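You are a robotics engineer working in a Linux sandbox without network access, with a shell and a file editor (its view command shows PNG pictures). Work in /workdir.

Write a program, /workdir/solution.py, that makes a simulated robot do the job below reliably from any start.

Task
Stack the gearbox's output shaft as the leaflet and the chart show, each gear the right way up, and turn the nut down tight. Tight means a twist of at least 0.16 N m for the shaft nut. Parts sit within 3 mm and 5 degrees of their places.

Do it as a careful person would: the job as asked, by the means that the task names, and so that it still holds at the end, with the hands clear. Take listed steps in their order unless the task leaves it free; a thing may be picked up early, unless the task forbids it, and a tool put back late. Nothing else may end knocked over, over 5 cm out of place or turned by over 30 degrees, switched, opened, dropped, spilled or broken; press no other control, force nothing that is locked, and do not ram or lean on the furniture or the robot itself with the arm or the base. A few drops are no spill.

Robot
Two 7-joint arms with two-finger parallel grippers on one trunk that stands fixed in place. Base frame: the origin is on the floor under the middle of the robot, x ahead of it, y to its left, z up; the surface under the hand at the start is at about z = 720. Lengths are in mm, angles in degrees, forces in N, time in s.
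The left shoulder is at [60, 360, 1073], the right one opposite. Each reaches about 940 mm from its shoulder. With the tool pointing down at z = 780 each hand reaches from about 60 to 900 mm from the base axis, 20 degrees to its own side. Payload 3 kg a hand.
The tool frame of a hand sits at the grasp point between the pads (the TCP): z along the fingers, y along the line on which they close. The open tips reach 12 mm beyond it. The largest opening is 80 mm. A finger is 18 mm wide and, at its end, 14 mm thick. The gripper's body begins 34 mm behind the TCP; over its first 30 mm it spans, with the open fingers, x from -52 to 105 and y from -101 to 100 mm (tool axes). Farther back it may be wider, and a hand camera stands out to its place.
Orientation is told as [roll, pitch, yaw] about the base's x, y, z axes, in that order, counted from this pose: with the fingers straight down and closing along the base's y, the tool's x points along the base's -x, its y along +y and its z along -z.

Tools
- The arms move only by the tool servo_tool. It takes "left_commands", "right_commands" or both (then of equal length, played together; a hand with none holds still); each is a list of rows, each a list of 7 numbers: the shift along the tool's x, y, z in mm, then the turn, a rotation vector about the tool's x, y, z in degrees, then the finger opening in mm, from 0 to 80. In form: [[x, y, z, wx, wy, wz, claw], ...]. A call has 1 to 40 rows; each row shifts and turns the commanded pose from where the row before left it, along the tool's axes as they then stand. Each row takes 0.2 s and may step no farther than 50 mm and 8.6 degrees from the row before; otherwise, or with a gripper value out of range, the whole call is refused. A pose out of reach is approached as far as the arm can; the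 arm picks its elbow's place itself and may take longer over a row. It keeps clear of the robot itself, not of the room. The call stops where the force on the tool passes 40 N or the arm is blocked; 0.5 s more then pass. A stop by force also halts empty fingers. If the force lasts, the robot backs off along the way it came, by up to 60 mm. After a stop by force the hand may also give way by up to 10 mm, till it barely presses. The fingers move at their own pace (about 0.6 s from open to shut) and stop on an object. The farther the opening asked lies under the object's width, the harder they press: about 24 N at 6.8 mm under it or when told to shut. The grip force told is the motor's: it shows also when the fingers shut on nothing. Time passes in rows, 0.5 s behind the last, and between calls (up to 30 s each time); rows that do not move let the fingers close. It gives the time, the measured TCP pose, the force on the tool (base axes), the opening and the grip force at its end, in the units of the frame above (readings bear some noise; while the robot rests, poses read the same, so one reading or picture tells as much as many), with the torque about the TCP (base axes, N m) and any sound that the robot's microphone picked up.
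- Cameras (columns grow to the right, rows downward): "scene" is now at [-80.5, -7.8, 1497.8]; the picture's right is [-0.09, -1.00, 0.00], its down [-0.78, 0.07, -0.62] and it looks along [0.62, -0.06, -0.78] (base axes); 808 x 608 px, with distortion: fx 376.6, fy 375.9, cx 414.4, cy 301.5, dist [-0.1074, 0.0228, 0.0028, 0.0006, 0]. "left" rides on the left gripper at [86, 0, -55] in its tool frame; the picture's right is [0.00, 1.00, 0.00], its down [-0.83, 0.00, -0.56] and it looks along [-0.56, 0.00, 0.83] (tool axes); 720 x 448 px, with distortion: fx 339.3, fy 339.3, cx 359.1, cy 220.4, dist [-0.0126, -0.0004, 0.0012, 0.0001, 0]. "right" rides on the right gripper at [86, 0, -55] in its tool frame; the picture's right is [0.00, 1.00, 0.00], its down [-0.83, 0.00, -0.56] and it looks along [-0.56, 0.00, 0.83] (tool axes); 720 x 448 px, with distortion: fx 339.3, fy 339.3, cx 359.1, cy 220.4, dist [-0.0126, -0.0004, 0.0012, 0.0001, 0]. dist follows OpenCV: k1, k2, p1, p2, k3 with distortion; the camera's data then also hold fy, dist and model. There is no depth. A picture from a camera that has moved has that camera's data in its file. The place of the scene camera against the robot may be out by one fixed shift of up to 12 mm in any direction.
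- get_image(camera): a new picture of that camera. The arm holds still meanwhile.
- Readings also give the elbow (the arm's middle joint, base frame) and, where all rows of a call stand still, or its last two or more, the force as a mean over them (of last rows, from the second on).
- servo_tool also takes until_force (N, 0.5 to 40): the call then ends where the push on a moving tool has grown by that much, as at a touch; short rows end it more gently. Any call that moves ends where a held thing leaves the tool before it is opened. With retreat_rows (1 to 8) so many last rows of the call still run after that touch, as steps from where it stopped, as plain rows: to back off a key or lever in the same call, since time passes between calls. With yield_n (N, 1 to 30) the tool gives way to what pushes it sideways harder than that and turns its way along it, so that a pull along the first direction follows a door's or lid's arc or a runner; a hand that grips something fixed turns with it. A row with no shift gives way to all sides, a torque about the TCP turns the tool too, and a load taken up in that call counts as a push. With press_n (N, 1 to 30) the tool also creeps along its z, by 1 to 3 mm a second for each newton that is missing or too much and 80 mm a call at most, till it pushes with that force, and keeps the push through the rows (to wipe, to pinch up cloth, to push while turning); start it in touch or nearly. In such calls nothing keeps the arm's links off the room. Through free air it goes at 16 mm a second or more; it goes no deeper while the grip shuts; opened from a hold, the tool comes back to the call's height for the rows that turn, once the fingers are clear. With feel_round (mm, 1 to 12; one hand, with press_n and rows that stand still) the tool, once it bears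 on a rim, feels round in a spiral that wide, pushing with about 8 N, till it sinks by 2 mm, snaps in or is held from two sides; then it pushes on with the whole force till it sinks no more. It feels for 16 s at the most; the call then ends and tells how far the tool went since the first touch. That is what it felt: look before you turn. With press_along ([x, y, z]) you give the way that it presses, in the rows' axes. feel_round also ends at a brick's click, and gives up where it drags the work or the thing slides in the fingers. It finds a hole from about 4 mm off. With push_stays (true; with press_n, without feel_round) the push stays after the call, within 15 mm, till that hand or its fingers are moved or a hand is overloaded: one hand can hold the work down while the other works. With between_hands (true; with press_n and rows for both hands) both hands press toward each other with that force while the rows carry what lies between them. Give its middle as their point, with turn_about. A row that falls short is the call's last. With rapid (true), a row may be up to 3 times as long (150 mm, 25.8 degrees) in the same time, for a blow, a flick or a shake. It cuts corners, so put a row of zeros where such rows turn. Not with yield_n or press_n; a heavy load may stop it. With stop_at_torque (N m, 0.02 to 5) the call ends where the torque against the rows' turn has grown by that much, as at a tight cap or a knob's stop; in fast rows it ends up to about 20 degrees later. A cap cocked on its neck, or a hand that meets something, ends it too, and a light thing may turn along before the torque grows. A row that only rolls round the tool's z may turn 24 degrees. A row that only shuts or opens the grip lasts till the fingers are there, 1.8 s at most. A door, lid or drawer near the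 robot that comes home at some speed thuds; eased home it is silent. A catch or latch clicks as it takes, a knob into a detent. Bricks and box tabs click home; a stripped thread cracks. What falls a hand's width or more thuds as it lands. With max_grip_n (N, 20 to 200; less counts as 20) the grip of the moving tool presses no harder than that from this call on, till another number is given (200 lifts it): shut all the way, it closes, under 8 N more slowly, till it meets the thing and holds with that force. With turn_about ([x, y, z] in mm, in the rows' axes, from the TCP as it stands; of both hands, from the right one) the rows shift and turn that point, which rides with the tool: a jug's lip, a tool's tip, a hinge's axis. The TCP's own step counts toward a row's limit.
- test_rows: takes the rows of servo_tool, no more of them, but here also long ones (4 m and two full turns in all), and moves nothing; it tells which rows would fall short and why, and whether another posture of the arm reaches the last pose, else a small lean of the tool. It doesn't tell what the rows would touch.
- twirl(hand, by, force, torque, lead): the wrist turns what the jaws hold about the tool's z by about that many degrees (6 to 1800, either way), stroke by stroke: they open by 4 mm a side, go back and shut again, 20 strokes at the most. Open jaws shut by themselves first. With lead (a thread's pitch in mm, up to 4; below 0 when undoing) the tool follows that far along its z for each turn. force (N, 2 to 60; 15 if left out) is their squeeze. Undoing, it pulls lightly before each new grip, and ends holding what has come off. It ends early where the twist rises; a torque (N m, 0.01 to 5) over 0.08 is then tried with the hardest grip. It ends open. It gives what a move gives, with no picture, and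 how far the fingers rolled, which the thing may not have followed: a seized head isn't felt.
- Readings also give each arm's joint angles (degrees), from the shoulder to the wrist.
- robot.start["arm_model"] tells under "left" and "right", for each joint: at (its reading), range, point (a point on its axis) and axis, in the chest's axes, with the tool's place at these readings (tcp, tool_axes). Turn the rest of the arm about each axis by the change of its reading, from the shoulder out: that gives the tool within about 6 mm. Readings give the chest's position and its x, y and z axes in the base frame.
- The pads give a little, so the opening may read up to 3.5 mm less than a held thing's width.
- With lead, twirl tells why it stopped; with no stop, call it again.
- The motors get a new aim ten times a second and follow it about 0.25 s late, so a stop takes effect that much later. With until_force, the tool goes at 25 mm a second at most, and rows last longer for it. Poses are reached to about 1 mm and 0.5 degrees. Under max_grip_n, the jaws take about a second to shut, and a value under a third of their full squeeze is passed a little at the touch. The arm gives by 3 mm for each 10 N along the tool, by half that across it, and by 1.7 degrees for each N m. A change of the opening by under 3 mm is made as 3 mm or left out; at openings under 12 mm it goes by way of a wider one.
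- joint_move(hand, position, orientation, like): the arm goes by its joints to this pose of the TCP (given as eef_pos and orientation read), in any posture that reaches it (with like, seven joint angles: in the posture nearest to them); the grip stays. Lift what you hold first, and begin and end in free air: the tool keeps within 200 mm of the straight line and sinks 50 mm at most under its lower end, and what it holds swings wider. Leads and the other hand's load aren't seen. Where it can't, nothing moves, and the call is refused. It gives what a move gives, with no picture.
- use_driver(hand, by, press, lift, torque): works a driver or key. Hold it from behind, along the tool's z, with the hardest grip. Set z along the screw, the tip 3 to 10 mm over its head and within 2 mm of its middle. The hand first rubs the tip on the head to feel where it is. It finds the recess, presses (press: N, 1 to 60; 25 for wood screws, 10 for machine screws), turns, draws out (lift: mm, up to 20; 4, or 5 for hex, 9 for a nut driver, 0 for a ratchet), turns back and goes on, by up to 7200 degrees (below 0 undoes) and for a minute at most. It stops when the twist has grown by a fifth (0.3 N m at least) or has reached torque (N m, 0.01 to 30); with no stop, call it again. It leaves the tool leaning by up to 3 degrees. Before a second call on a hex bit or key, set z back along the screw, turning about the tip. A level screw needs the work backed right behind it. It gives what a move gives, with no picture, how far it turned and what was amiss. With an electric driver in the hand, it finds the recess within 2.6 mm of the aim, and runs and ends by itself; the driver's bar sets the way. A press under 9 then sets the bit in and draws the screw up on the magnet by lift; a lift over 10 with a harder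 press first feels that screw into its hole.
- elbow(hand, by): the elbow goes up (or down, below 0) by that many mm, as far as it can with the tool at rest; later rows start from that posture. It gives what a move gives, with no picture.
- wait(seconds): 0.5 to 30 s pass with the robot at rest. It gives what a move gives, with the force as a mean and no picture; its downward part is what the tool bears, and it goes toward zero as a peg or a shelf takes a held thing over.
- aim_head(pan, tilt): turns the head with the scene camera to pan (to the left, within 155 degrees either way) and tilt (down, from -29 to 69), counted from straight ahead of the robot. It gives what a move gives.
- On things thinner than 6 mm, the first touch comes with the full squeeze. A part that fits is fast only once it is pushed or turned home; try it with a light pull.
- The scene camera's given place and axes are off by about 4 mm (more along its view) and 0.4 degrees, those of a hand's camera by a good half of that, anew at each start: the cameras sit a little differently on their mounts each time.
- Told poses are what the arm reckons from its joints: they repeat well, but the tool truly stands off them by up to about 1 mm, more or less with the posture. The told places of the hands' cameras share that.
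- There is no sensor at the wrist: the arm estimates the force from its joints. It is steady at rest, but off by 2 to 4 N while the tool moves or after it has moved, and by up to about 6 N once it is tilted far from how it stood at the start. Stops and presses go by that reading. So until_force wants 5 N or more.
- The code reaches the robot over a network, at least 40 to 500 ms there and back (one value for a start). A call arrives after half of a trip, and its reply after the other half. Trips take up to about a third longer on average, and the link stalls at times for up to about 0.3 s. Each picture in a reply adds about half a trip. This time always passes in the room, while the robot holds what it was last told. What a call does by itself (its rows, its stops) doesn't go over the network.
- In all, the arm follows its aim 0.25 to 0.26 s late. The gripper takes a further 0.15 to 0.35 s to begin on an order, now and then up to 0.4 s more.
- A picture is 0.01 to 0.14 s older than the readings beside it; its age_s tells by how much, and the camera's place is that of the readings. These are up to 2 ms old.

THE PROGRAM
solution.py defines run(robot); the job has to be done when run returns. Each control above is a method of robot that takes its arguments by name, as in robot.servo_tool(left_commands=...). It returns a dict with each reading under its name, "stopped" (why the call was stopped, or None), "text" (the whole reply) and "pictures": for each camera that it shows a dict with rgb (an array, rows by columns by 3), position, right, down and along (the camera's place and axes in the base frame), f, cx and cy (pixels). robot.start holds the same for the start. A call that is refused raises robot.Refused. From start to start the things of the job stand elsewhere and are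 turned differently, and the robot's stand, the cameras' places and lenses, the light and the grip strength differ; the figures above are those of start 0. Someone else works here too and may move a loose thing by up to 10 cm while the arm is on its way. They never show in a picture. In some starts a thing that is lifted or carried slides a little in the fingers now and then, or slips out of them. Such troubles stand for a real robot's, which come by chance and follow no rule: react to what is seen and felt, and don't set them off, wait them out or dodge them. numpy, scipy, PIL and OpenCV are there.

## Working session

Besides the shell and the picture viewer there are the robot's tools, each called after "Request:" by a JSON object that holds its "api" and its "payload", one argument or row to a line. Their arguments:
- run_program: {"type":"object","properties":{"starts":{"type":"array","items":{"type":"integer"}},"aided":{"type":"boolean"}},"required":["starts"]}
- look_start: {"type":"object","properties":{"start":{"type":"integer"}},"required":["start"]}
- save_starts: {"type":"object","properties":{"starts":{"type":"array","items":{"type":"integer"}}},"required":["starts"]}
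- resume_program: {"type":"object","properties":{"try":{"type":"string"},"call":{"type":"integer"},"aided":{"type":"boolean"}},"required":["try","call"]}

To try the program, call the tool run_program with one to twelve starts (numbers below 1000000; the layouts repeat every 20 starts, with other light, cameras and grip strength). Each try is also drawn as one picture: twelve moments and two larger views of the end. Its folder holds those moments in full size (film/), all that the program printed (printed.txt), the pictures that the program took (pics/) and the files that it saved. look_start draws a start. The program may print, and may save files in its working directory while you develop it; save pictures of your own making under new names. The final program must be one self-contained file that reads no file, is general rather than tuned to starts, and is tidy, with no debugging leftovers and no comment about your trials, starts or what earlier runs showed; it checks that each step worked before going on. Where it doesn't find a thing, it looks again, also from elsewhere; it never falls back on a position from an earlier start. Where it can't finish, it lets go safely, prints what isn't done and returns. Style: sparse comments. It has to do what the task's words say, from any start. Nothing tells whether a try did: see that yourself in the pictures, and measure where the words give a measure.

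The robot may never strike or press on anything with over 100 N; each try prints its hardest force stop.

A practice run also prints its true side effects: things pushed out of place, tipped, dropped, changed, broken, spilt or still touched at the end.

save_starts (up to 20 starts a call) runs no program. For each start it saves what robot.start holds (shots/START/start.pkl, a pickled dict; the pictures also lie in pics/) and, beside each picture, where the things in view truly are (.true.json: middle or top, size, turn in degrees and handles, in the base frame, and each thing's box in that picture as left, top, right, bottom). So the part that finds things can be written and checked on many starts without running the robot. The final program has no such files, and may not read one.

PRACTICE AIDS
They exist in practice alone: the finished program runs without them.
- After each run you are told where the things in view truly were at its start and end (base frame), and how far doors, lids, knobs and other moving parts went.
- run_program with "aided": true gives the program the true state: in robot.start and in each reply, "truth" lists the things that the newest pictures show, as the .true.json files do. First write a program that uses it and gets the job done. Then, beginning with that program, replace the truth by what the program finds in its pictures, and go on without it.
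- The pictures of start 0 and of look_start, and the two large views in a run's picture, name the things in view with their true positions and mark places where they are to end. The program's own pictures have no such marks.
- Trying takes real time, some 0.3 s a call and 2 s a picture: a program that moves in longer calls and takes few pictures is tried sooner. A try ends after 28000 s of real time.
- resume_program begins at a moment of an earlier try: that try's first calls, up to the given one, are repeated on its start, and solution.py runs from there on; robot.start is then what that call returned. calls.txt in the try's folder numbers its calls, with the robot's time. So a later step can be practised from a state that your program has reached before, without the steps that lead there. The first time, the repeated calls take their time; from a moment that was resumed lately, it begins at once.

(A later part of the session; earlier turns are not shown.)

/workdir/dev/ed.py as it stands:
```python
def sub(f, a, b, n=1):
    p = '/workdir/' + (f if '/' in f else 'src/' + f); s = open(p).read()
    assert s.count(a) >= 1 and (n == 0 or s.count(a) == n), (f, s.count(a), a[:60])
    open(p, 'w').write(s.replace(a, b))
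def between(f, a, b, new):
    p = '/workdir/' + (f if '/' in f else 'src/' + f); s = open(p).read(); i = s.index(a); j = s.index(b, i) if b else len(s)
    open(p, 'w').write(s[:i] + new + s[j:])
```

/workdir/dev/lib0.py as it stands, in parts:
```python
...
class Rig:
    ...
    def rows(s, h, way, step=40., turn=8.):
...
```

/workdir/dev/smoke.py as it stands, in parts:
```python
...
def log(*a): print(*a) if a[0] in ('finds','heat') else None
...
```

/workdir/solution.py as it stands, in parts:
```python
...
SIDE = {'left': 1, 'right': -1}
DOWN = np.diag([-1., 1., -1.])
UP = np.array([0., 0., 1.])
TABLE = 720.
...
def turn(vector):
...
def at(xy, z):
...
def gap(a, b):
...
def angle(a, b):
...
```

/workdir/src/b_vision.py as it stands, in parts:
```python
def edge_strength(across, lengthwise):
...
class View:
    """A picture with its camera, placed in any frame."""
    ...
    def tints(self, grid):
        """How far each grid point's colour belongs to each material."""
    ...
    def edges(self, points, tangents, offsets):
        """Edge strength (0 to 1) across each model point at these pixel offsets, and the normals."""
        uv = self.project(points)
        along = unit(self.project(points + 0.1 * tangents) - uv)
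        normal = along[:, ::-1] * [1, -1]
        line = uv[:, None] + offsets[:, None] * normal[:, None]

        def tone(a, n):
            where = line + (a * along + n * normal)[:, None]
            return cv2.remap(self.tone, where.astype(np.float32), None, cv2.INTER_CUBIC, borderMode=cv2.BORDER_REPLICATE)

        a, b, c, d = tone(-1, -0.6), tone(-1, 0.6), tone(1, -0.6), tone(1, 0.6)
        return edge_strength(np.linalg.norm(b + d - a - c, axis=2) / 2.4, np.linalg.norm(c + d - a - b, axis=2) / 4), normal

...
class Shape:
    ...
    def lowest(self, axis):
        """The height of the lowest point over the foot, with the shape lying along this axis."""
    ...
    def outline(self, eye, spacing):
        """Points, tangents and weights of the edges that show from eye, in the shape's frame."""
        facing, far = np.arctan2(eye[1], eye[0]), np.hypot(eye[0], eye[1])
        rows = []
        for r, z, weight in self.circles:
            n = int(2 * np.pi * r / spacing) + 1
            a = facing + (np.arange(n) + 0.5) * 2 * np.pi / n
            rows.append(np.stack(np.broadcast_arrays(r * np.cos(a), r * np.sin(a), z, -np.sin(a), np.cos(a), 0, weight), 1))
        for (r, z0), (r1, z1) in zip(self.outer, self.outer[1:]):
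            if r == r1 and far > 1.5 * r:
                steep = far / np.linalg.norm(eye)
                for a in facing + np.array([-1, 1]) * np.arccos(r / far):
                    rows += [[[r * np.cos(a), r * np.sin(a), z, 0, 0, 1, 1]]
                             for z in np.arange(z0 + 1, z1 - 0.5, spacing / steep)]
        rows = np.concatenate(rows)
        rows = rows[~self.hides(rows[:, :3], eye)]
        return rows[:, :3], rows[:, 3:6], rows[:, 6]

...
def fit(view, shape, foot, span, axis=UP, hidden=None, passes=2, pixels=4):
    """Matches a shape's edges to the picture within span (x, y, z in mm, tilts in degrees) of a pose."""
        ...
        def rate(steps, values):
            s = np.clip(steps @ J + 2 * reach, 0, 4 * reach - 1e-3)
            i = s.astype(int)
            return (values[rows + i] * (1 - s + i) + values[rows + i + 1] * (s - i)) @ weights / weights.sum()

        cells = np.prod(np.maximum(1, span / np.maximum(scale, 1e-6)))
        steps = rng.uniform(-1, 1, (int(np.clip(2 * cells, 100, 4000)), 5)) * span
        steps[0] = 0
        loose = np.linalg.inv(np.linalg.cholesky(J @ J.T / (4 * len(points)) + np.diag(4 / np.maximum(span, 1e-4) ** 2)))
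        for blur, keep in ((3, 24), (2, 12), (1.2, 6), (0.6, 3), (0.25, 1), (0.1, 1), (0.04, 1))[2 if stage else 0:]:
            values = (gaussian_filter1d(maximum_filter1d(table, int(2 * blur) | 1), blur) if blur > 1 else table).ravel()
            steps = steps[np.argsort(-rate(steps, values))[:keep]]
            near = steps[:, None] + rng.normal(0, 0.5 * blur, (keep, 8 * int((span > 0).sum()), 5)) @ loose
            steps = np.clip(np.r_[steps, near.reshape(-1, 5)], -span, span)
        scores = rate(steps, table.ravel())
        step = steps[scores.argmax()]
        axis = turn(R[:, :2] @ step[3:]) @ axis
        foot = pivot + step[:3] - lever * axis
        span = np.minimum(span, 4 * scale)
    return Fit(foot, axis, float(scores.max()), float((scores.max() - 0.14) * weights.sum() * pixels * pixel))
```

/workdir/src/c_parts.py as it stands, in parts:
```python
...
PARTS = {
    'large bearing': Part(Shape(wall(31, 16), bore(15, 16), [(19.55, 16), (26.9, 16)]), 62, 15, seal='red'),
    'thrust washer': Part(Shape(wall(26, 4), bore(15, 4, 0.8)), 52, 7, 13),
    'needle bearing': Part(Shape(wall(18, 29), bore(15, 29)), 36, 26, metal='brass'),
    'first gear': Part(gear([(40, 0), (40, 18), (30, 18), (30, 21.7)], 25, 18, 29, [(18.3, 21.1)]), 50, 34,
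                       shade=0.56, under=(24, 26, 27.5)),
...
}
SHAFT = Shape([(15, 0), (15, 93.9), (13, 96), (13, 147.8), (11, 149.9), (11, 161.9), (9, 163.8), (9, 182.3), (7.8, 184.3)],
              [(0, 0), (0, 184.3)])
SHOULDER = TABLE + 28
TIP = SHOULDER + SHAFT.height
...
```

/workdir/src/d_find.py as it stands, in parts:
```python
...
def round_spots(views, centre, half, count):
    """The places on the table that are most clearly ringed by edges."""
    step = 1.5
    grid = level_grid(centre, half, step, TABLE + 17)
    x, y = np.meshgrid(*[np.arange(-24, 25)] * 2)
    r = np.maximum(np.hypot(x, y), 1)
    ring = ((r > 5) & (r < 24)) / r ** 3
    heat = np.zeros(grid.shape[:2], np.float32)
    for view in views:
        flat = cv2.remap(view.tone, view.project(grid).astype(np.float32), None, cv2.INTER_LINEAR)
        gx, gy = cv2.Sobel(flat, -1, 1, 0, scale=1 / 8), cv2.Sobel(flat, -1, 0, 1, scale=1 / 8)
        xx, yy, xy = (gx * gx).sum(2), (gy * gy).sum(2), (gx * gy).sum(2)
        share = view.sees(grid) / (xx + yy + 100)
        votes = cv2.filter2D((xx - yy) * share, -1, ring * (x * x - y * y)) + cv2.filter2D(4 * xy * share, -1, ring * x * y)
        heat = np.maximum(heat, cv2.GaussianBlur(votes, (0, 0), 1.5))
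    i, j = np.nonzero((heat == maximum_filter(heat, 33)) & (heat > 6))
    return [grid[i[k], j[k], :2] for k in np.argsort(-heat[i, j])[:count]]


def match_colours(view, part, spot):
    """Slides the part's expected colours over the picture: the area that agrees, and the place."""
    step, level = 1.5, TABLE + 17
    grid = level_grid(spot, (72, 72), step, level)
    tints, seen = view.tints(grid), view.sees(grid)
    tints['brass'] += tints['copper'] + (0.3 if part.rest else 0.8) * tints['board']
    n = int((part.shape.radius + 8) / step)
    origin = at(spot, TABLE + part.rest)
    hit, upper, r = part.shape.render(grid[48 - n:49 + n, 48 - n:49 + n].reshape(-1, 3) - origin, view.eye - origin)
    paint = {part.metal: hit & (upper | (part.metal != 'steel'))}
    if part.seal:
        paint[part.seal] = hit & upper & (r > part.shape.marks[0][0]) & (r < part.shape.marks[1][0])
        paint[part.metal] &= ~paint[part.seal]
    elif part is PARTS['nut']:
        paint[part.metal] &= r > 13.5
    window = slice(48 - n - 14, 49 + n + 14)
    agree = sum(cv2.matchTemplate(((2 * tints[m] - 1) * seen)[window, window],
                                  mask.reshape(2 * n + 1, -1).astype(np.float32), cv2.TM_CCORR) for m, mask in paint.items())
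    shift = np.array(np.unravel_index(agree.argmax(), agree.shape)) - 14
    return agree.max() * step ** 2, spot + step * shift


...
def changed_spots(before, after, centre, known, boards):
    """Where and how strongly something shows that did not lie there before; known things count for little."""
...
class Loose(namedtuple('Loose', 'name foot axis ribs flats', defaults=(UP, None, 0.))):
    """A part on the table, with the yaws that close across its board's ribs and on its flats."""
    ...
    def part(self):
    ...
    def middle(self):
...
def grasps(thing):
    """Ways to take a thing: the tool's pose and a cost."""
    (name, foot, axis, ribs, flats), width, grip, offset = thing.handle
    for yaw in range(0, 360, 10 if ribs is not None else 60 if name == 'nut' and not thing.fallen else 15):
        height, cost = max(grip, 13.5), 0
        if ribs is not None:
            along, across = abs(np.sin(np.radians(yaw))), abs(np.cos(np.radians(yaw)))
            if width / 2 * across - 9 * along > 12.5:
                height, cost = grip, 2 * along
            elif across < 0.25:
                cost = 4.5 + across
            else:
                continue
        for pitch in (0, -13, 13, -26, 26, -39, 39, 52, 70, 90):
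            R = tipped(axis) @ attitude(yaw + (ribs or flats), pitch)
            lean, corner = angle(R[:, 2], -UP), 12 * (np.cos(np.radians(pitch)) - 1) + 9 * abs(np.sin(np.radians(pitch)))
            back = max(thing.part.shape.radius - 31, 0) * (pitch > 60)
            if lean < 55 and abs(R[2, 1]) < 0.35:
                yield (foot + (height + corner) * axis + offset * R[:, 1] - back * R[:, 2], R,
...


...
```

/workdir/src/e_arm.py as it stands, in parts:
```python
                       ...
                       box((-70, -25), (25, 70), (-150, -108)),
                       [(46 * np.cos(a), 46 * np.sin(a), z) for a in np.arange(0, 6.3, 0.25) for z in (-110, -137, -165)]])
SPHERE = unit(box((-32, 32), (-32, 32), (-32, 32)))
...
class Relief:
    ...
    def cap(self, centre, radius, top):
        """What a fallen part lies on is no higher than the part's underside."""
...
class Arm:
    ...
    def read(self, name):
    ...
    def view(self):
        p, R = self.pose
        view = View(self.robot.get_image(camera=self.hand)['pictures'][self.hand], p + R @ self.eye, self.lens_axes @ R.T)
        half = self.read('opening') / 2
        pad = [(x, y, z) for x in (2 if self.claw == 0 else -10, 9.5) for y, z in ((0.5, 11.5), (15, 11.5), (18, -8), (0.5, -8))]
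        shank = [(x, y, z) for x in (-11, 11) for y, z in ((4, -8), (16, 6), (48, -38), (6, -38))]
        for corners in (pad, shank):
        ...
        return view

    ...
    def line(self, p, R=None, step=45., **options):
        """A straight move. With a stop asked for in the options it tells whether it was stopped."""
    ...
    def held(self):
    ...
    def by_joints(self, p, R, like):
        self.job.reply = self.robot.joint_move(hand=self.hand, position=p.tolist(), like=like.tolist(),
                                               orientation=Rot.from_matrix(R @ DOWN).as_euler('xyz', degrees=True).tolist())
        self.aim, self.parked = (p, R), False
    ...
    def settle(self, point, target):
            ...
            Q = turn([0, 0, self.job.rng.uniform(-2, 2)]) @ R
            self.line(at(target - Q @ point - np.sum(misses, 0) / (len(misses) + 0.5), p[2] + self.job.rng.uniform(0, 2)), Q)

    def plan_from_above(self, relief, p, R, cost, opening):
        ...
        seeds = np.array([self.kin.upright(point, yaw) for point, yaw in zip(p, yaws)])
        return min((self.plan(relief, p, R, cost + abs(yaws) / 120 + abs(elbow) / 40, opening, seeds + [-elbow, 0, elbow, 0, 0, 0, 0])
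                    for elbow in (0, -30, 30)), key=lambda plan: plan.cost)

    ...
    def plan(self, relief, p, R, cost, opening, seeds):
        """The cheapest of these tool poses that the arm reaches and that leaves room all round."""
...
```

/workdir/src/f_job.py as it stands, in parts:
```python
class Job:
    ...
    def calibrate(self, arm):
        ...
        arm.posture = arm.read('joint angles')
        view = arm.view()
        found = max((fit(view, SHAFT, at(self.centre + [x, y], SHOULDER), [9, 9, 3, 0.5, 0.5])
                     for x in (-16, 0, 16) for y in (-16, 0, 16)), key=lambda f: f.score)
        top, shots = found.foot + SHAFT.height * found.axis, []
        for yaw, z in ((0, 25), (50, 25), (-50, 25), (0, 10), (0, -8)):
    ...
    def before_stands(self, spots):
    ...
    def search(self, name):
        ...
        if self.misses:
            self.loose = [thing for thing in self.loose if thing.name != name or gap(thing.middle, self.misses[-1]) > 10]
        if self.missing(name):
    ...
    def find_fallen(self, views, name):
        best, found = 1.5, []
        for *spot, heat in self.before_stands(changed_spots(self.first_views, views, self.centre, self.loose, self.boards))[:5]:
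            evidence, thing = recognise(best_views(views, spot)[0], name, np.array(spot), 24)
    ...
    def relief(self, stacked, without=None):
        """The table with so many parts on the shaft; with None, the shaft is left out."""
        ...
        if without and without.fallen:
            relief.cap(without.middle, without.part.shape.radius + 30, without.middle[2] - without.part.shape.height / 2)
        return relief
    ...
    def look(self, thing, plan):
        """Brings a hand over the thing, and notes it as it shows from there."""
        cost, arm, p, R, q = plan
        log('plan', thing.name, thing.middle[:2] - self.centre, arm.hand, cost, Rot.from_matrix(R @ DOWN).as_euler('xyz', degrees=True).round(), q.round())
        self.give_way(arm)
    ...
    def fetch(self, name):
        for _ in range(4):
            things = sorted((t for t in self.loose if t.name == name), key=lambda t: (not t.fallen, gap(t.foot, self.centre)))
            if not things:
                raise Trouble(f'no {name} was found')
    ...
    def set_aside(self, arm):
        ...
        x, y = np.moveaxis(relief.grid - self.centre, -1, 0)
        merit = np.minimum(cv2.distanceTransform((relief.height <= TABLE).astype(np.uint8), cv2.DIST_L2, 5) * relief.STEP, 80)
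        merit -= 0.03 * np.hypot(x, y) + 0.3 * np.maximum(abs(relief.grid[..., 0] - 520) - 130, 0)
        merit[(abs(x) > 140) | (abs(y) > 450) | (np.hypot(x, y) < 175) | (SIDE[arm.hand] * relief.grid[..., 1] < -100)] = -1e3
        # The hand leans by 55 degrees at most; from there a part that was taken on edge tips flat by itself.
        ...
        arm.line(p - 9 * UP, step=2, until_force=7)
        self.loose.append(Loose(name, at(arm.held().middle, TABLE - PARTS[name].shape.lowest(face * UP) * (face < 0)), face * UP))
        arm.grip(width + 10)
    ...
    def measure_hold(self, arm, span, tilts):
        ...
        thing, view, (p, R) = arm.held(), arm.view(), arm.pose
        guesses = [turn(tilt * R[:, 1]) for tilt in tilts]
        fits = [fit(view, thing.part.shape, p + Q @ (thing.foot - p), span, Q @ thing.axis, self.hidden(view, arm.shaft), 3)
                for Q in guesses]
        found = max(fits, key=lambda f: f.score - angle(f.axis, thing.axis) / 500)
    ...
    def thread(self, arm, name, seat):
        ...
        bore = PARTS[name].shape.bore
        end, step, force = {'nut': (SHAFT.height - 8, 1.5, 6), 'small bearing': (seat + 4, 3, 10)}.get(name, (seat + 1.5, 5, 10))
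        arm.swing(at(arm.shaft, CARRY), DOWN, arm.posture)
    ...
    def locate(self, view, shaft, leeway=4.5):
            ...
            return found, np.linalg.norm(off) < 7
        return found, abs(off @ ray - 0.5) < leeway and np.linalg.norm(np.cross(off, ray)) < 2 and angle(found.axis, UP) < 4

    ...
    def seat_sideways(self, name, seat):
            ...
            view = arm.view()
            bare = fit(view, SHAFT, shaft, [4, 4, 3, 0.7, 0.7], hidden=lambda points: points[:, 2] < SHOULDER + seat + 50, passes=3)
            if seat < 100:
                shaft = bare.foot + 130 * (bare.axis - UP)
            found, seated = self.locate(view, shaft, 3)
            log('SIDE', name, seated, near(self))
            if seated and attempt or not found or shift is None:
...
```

```bash
cd /workdir && cp -r src src_bak_031 && python3 - <<'E'
exec(open('dev/ed.py').read())
B='b_vision.py'
sub(B, """            where = line + (a * along + n * normal)[:, None]
            return cv2.remap(self.tone, where.astype(np.float32), None, cv2.INTER_CUBIC, borderMode=cv2.BORDER_REPLICATE)""",
"""            where = (line + (a * along + n * normal)[:, None]).astype(np.float32)
            return cv2.remap(self.tone, where, None, cv2.INTER_CUBIC, borderMode=cv2.BORDER_REPLICATE)""")
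sub(B, """        return edge_strength(np.linalg.norm(b + d - a - c, axis=2) / 2.4, np.linalg.norm(c + d - a - b, axis=2) / 4), normal""",
"""        across, lengthwise = np.linalg.norm(b + d - a - c, axis=2), np.linalg.norm(c + d - a - b, axis=2)
        return edge_strength(across / 2.4, lengthwise / 4), normal""")
sub(B, """            rows.append(np.stack(np.broadcast_arrays(r * np.cos(a), r * np.sin(a), z, -np.sin(a), np.cos(a), 0, weight), 1))""",
"""            cos, sin = np.cos(a), np.sin(a)
            rows.append(np.stack(np.broadcast_arrays(r * cos, r * sin, z, -sin, cos, 0, weight), 1))""")
sub(B, """        loose = np.linalg.inv(np.linalg.cholesky(J @ J.T / (4 * len(points)) + np.diag(4 / np.maximum(span, 1e-4) ** 2)))""",
"""        stiffness = J @ J.T / (4 * len(points)) + np.diag(4 / np.maximum(span, 1e-4) ** 2)
        loose = np.linalg.inv(np.linalg.cholesky(stiffness))""")
sub(B, """            values = (gaussian_filter1d(maximum_filter1d(table, int(2 * blur) | 1), blur) if blur > 1 else table).ravel()
            steps = steps[np.argsort(-rate(steps, values))[:keep]]""",
"""            values = gaussian_filter1d(maximum_filter1d(table, int(2 * blur) | 1), blur) if blur > 1 else table
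            steps = steps[np.argsort(-rate(steps, values.ravel()))[:keep]]""")
sub('c_parts.py', """(11, 161.9), (9, 163.8), (9, 182.3), (7.8, 184.3)],
              [(0, 0), (0, 184.3)])""", """(11, 161.9), (9, 163.8), (9, 182.3),
               (7.8, 184.3)], [(0, 0), (0, 184.3)])""")
D='d_find.py'
sub(D, """        votes = cv2.filter2D((xx - yy) * share, -1, ring * (x * x - y * y)) + cv2.filter2D(4 * xy * share, -1, ring * x * y)""",
"""        votes = cv2.filter2D((xx - yy) * share, -1, ring * (x * x - y * y))
        votes += cv2.filter2D(4 * xy * share, -1, ring * x * y)""")
sub(D, """    agree = sum(cv2.matchTemplate(((2 * tints[m] - 1) * seen)[window, window],
                                  mask.reshape(2 * n + 1, -1).astype(np.float32), cv2.TM_CCORR) for m, mask in paint.items())""",
"""    agree = sum(cv2.matchTemplate(((2 * tints[material] - 1) * seen)[window, window],
                                  mask.reshape(2 * n + 1, -1).astype(np.float32), cv2.TM_CCORR)
                for material, mask in paint.items())""")
sub(D, """            lean, corner = angle(R[:, 2], -UP), 12 * (np.cos(np.radians(pitch)) - 1) + 9 * abs(np.sin(np.radians(pitch)))""",
"""            lean = angle(R[:, 2], -UP)
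            corner = 12 * (np.cos(np.radians(pitch)) - 1) + 9 * abs(np.sin(np.radians(pitch)))""")
A='e_arm.py'
sub(A, """                       [(46 * np.cos(a), 46 * np.sin(a), z) for a in np.arange(0, 6.3, 0.25) for z in (-110, -137, -165)]])""",
"""                       [(46 * np.cos(a / 4), 46 * np.sin(a / 4), z) for a in range(26) for z in (-110, -137, -165)]])""")
sub(A, """        view = View(self.robot.get_image(camera=self.hand)['pictures'][self.hand], p + R @ self.eye, self.lens_axes @ R.T)
        half = self.read('opening') / 2
        pad = [(x, y, z) for x in (2 if self.claw == 0 else -10, 9.5) for y, z in ((0.5, 11.5), (15, 11.5), (18, -8), (0.5, -8))]""",
"""        picture = self.robot.get_image(camera=self.hand)['pictures'][self.hand]
        view = View(picture, p + R @ self.eye, self.lens_axes @ R.T)
        half, far_side = self.read('opening') / 2, 2 if self.claw == 0 else -10
        pad = [(x, y, z) for x in (far_side, 9.5) for y, z in ((0.5, 11.5), (15, 11.5), (18, -8), (0.5, -8))]""")
sub(A, """        self.job.reply = self.robot.joint_move(hand=self.hand, position=p.tolist(), like=like.tolist(),
                                               orientation=Rot.from_matrix(R @ DOWN).as_euler('xyz', degrees=True).tolist())""",
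"""        angles = Rot.from_matrix(R @ DOWN).as_euler('xyz', degrees=True)
        self.job.reply = self.robot.joint_move(hand=self.hand, position=p.tolist(), orientation=angles.tolist(),
                                               like=like.tolist())""")
sub(A, """            self.line(at(target - Q @ point - np.sum(misses, 0) / (len(misses) + 0.5), p[2] + self.job.rng.uniform(0, 2)), Q)""",
"""            bias = np.sum(misses, 0) / (len(misses) + 0.5)
            self.line(at(target - Q @ point - bias, p[2] + self.job.rng.uniform(0, 2)), Q)""")
sub(A, """        return min((self.plan(relief, p, R, cost + abs(yaws) / 120 + abs(elbow) / 40, opening, seeds + [-elbow, 0, elbow, 0, 0, 0, 0])
                    for elbow in (0, -30, 30)), key=lambda plan: plan.cost)""",
"""        cost = cost + abs(yaws) / 120
        plans = [self.plan(relief, p, R, cost + abs(elbow) / 40, opening, seeds + [-elbow, 0, elbow, 0, 0, 0, 0])
                 for elbow in (0, -30, 30)]
        return min(plans, key=lambda plan: plan.cost)""")
J='f_job.py'
sub(J, """[thing for thing in self.loose if thing.name != name or gap(thing.middle, self.misses[-1]) > 10]""",
"""[t for t in self.loose if t.name != name or gap(t.middle, self.misses[-1]) > 10]""")
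sub(J, """        for *spot, heat in self.before_stands(changed_spots(self.first_views, views, self.centre, self.loose, self.boards))[:5]:""",
"""        spots = changed_spots(self.first_views, views, self.centre, self.loose, self.boards)
        for *spot, heat in self.before_stands(spots)[:5]:""")
sub(J, """            relief.cap(without.middle, without.part.shape.radius + 30, without.middle[2] - without.part.shape.height / 2)""",
"""            shape = without.part.shape
            relief.cap(without.middle, shape.radius + 30, without.middle[2] - shape.height / 2)""")
sub(J, """        cost, arm, p, R, q = plan
        log('plan', thing.name, thing.middle[:2] - self.centre, arm.hand, cost,""", """        _, arm, p, R, q = plan
        log('plan', thing.name, thing.middle[:2] - self.centre, arm.hand, plan.cost,""")
sub(J, """            things = sorted((t for t in self.loose if t.name == name), key=lambda t: (not t.fallen, gap(t.foot, self.centre)))""",
"""            things = sorted((t for t in self.loose if t.name == name),
                            key=lambda t: (not t.fallen, gap(t.foot, self.centre)))""")
sub(J, """        merit = np.minimum(cv2.distanceTransform((relief.height <= TABLE).astype(np.uint8), cv2.DIST_L2, 5) * relief.STEP, 80)""",
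"""        bare = (relief.height <= TABLE).astype(np.uint8)
        merit = np.minimum(cv2.distanceTransform(bare, cv2.DIST_L2, 5) * relief.STEP, 80)""")
sub(J, """        merit[(abs(x) > 140) | (abs(y) > 450) | (np.hypot(x, y) < 175) | (SIDE[arm.hand] * relief.grid[..., 1] < -100)] = -1e3""",
"""        merit[(abs(x) > 140) | (abs(y) > 450) | (np.hypot(x, y) < 175)] = -1e3
        merit[SIDE[arm.hand] * relief.grid[..., 1] < -100] = -1e3""")
sub(J, """        self.loose.append(Loose(name, at(arm.held().middle, TABLE - PARTS[name].shape.lowest(face * UP) * (face < 0)), face * UP))""",
"""        level = TABLE if face > 0 else TABLE + PARTS[name].shape.height
        self.loose.append(Loose(name, at(arm.held().middle, level), face * UP))""")
sub(J, """        guesses = [turn(tilt * R[:, 1]) for tilt in tilts]
        fits = [fit(view, thing.part.shape, p + Q @ (thing.foot - p), span, Q @ thing.axis, self.hidden(view, arm.shaft), 3)
                for Q in guesses]""", """        guesses, hidden = [turn(tilt * R[:, 1]) for tilt in tilts], self.hidden(view, arm.shaft)
        fits = [fit(view, thing.part.shape, p + Q @ (thing.foot - p), span, Q @ thing.axis, hidden, 3) for Q in guesses]""")
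sub(J, """        end, step, force = {'nut': (SHAFT.height - 8, 1.5, 6), 'small bearing': (seat + 4, 3, 10)}.get(name, (seat + 1.5, 5, 10))""",
"""        gentler = {'nut': (SHAFT.height - 8, 1.5, 6), 'small bearing': (seat + 4, 3, 10)}
        end, step, force = gentler.get(name, (seat + 1.5, 5, 10))""")
sub(J, """        return found, abs(off @ ray - 0.5) < leeway and np.linalg.norm(np.cross(off, ray)) < 2 and angle(found.axis, UP) < 4""",
"""        close = abs(off @ ray - 0.5) < leeway and np.linalg.norm(np.cross(off, ray)) < 2
        return found, close and angle(found.axis, UP) < 4""")
sub(J, """            bare = fit(view, SHAFT, shaft, [4, 4, 3, 0.7, 0.7], hidden=lambda points: points[:, 2] < SHOULDER + seat + 50, passes=3)
            if seat < 100:
""", """            if seat < 100:
                bare = fit(view, SHAFT, shaft, [4, 4, 3, 0.7, 0.7], passes=3,
                           hidden=lambda points: points[:, 2] < SHOULDER + seat + 50)
""")
sub(J, """        view = arm.view()
        fits = [fit(view, PARTS['nut'].shape, at(arm.shaft, TIP - z), [0.5, 0.5, 4, 2, 2], hidden=self.hidden(view, arm.shaft))
""", """        view = arm.view()
        hidden = self.hidden(view, arm.shaft)
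        fits = [fit(view, PARTS['nut'].shape, at(arm.shaft, TIP - z), [0.5, 0.5, 4, 2, 2], hidden=hidden)
""")
E
python3 dev/build.py final && awk 'length > 120 {print FILENAME": "FNR": "length}' solution.py; OMP_NUM_THREADS=1 python3 dev/smoke.py
```

```text
1494 lines
17 5 1.6039835013616806
finds 35 0.2711501227085121 6.974084364711371 [ 421. -279.  754.] 84
finds 4 0.1050382861332881 0.38111793114522896 [ 611. -400.  738.] 156
finds 0 0.10495025008855748 0.018563848168187673 [ 734. -294.  737.] 14
finds 3 0.10276902654504126 0.2636996754298938 [561. 322. 766.] 176
finds 6 0.09026866578398057 0.5432494478632072 [ 474. -108.  769.] 162
Loose(name='large bearing', foot=array([410.78, 160.58, 720.  ]), axis=array([0., 0., 1.]), ribs=None, flats=0.0) -0.4014546235043261
Loose(name='needle bearing', foot=array([ 491.68, -264.85,  720.  ]), axis=array([0., 0., 1.]), ribs=None, flats=0.0)
Loose(name='needle bearing', foot=array([ 491.68, -264.85,  720.  ]), axis=array([0., 0., 1.]), ribs=None, flats=0.0)
```

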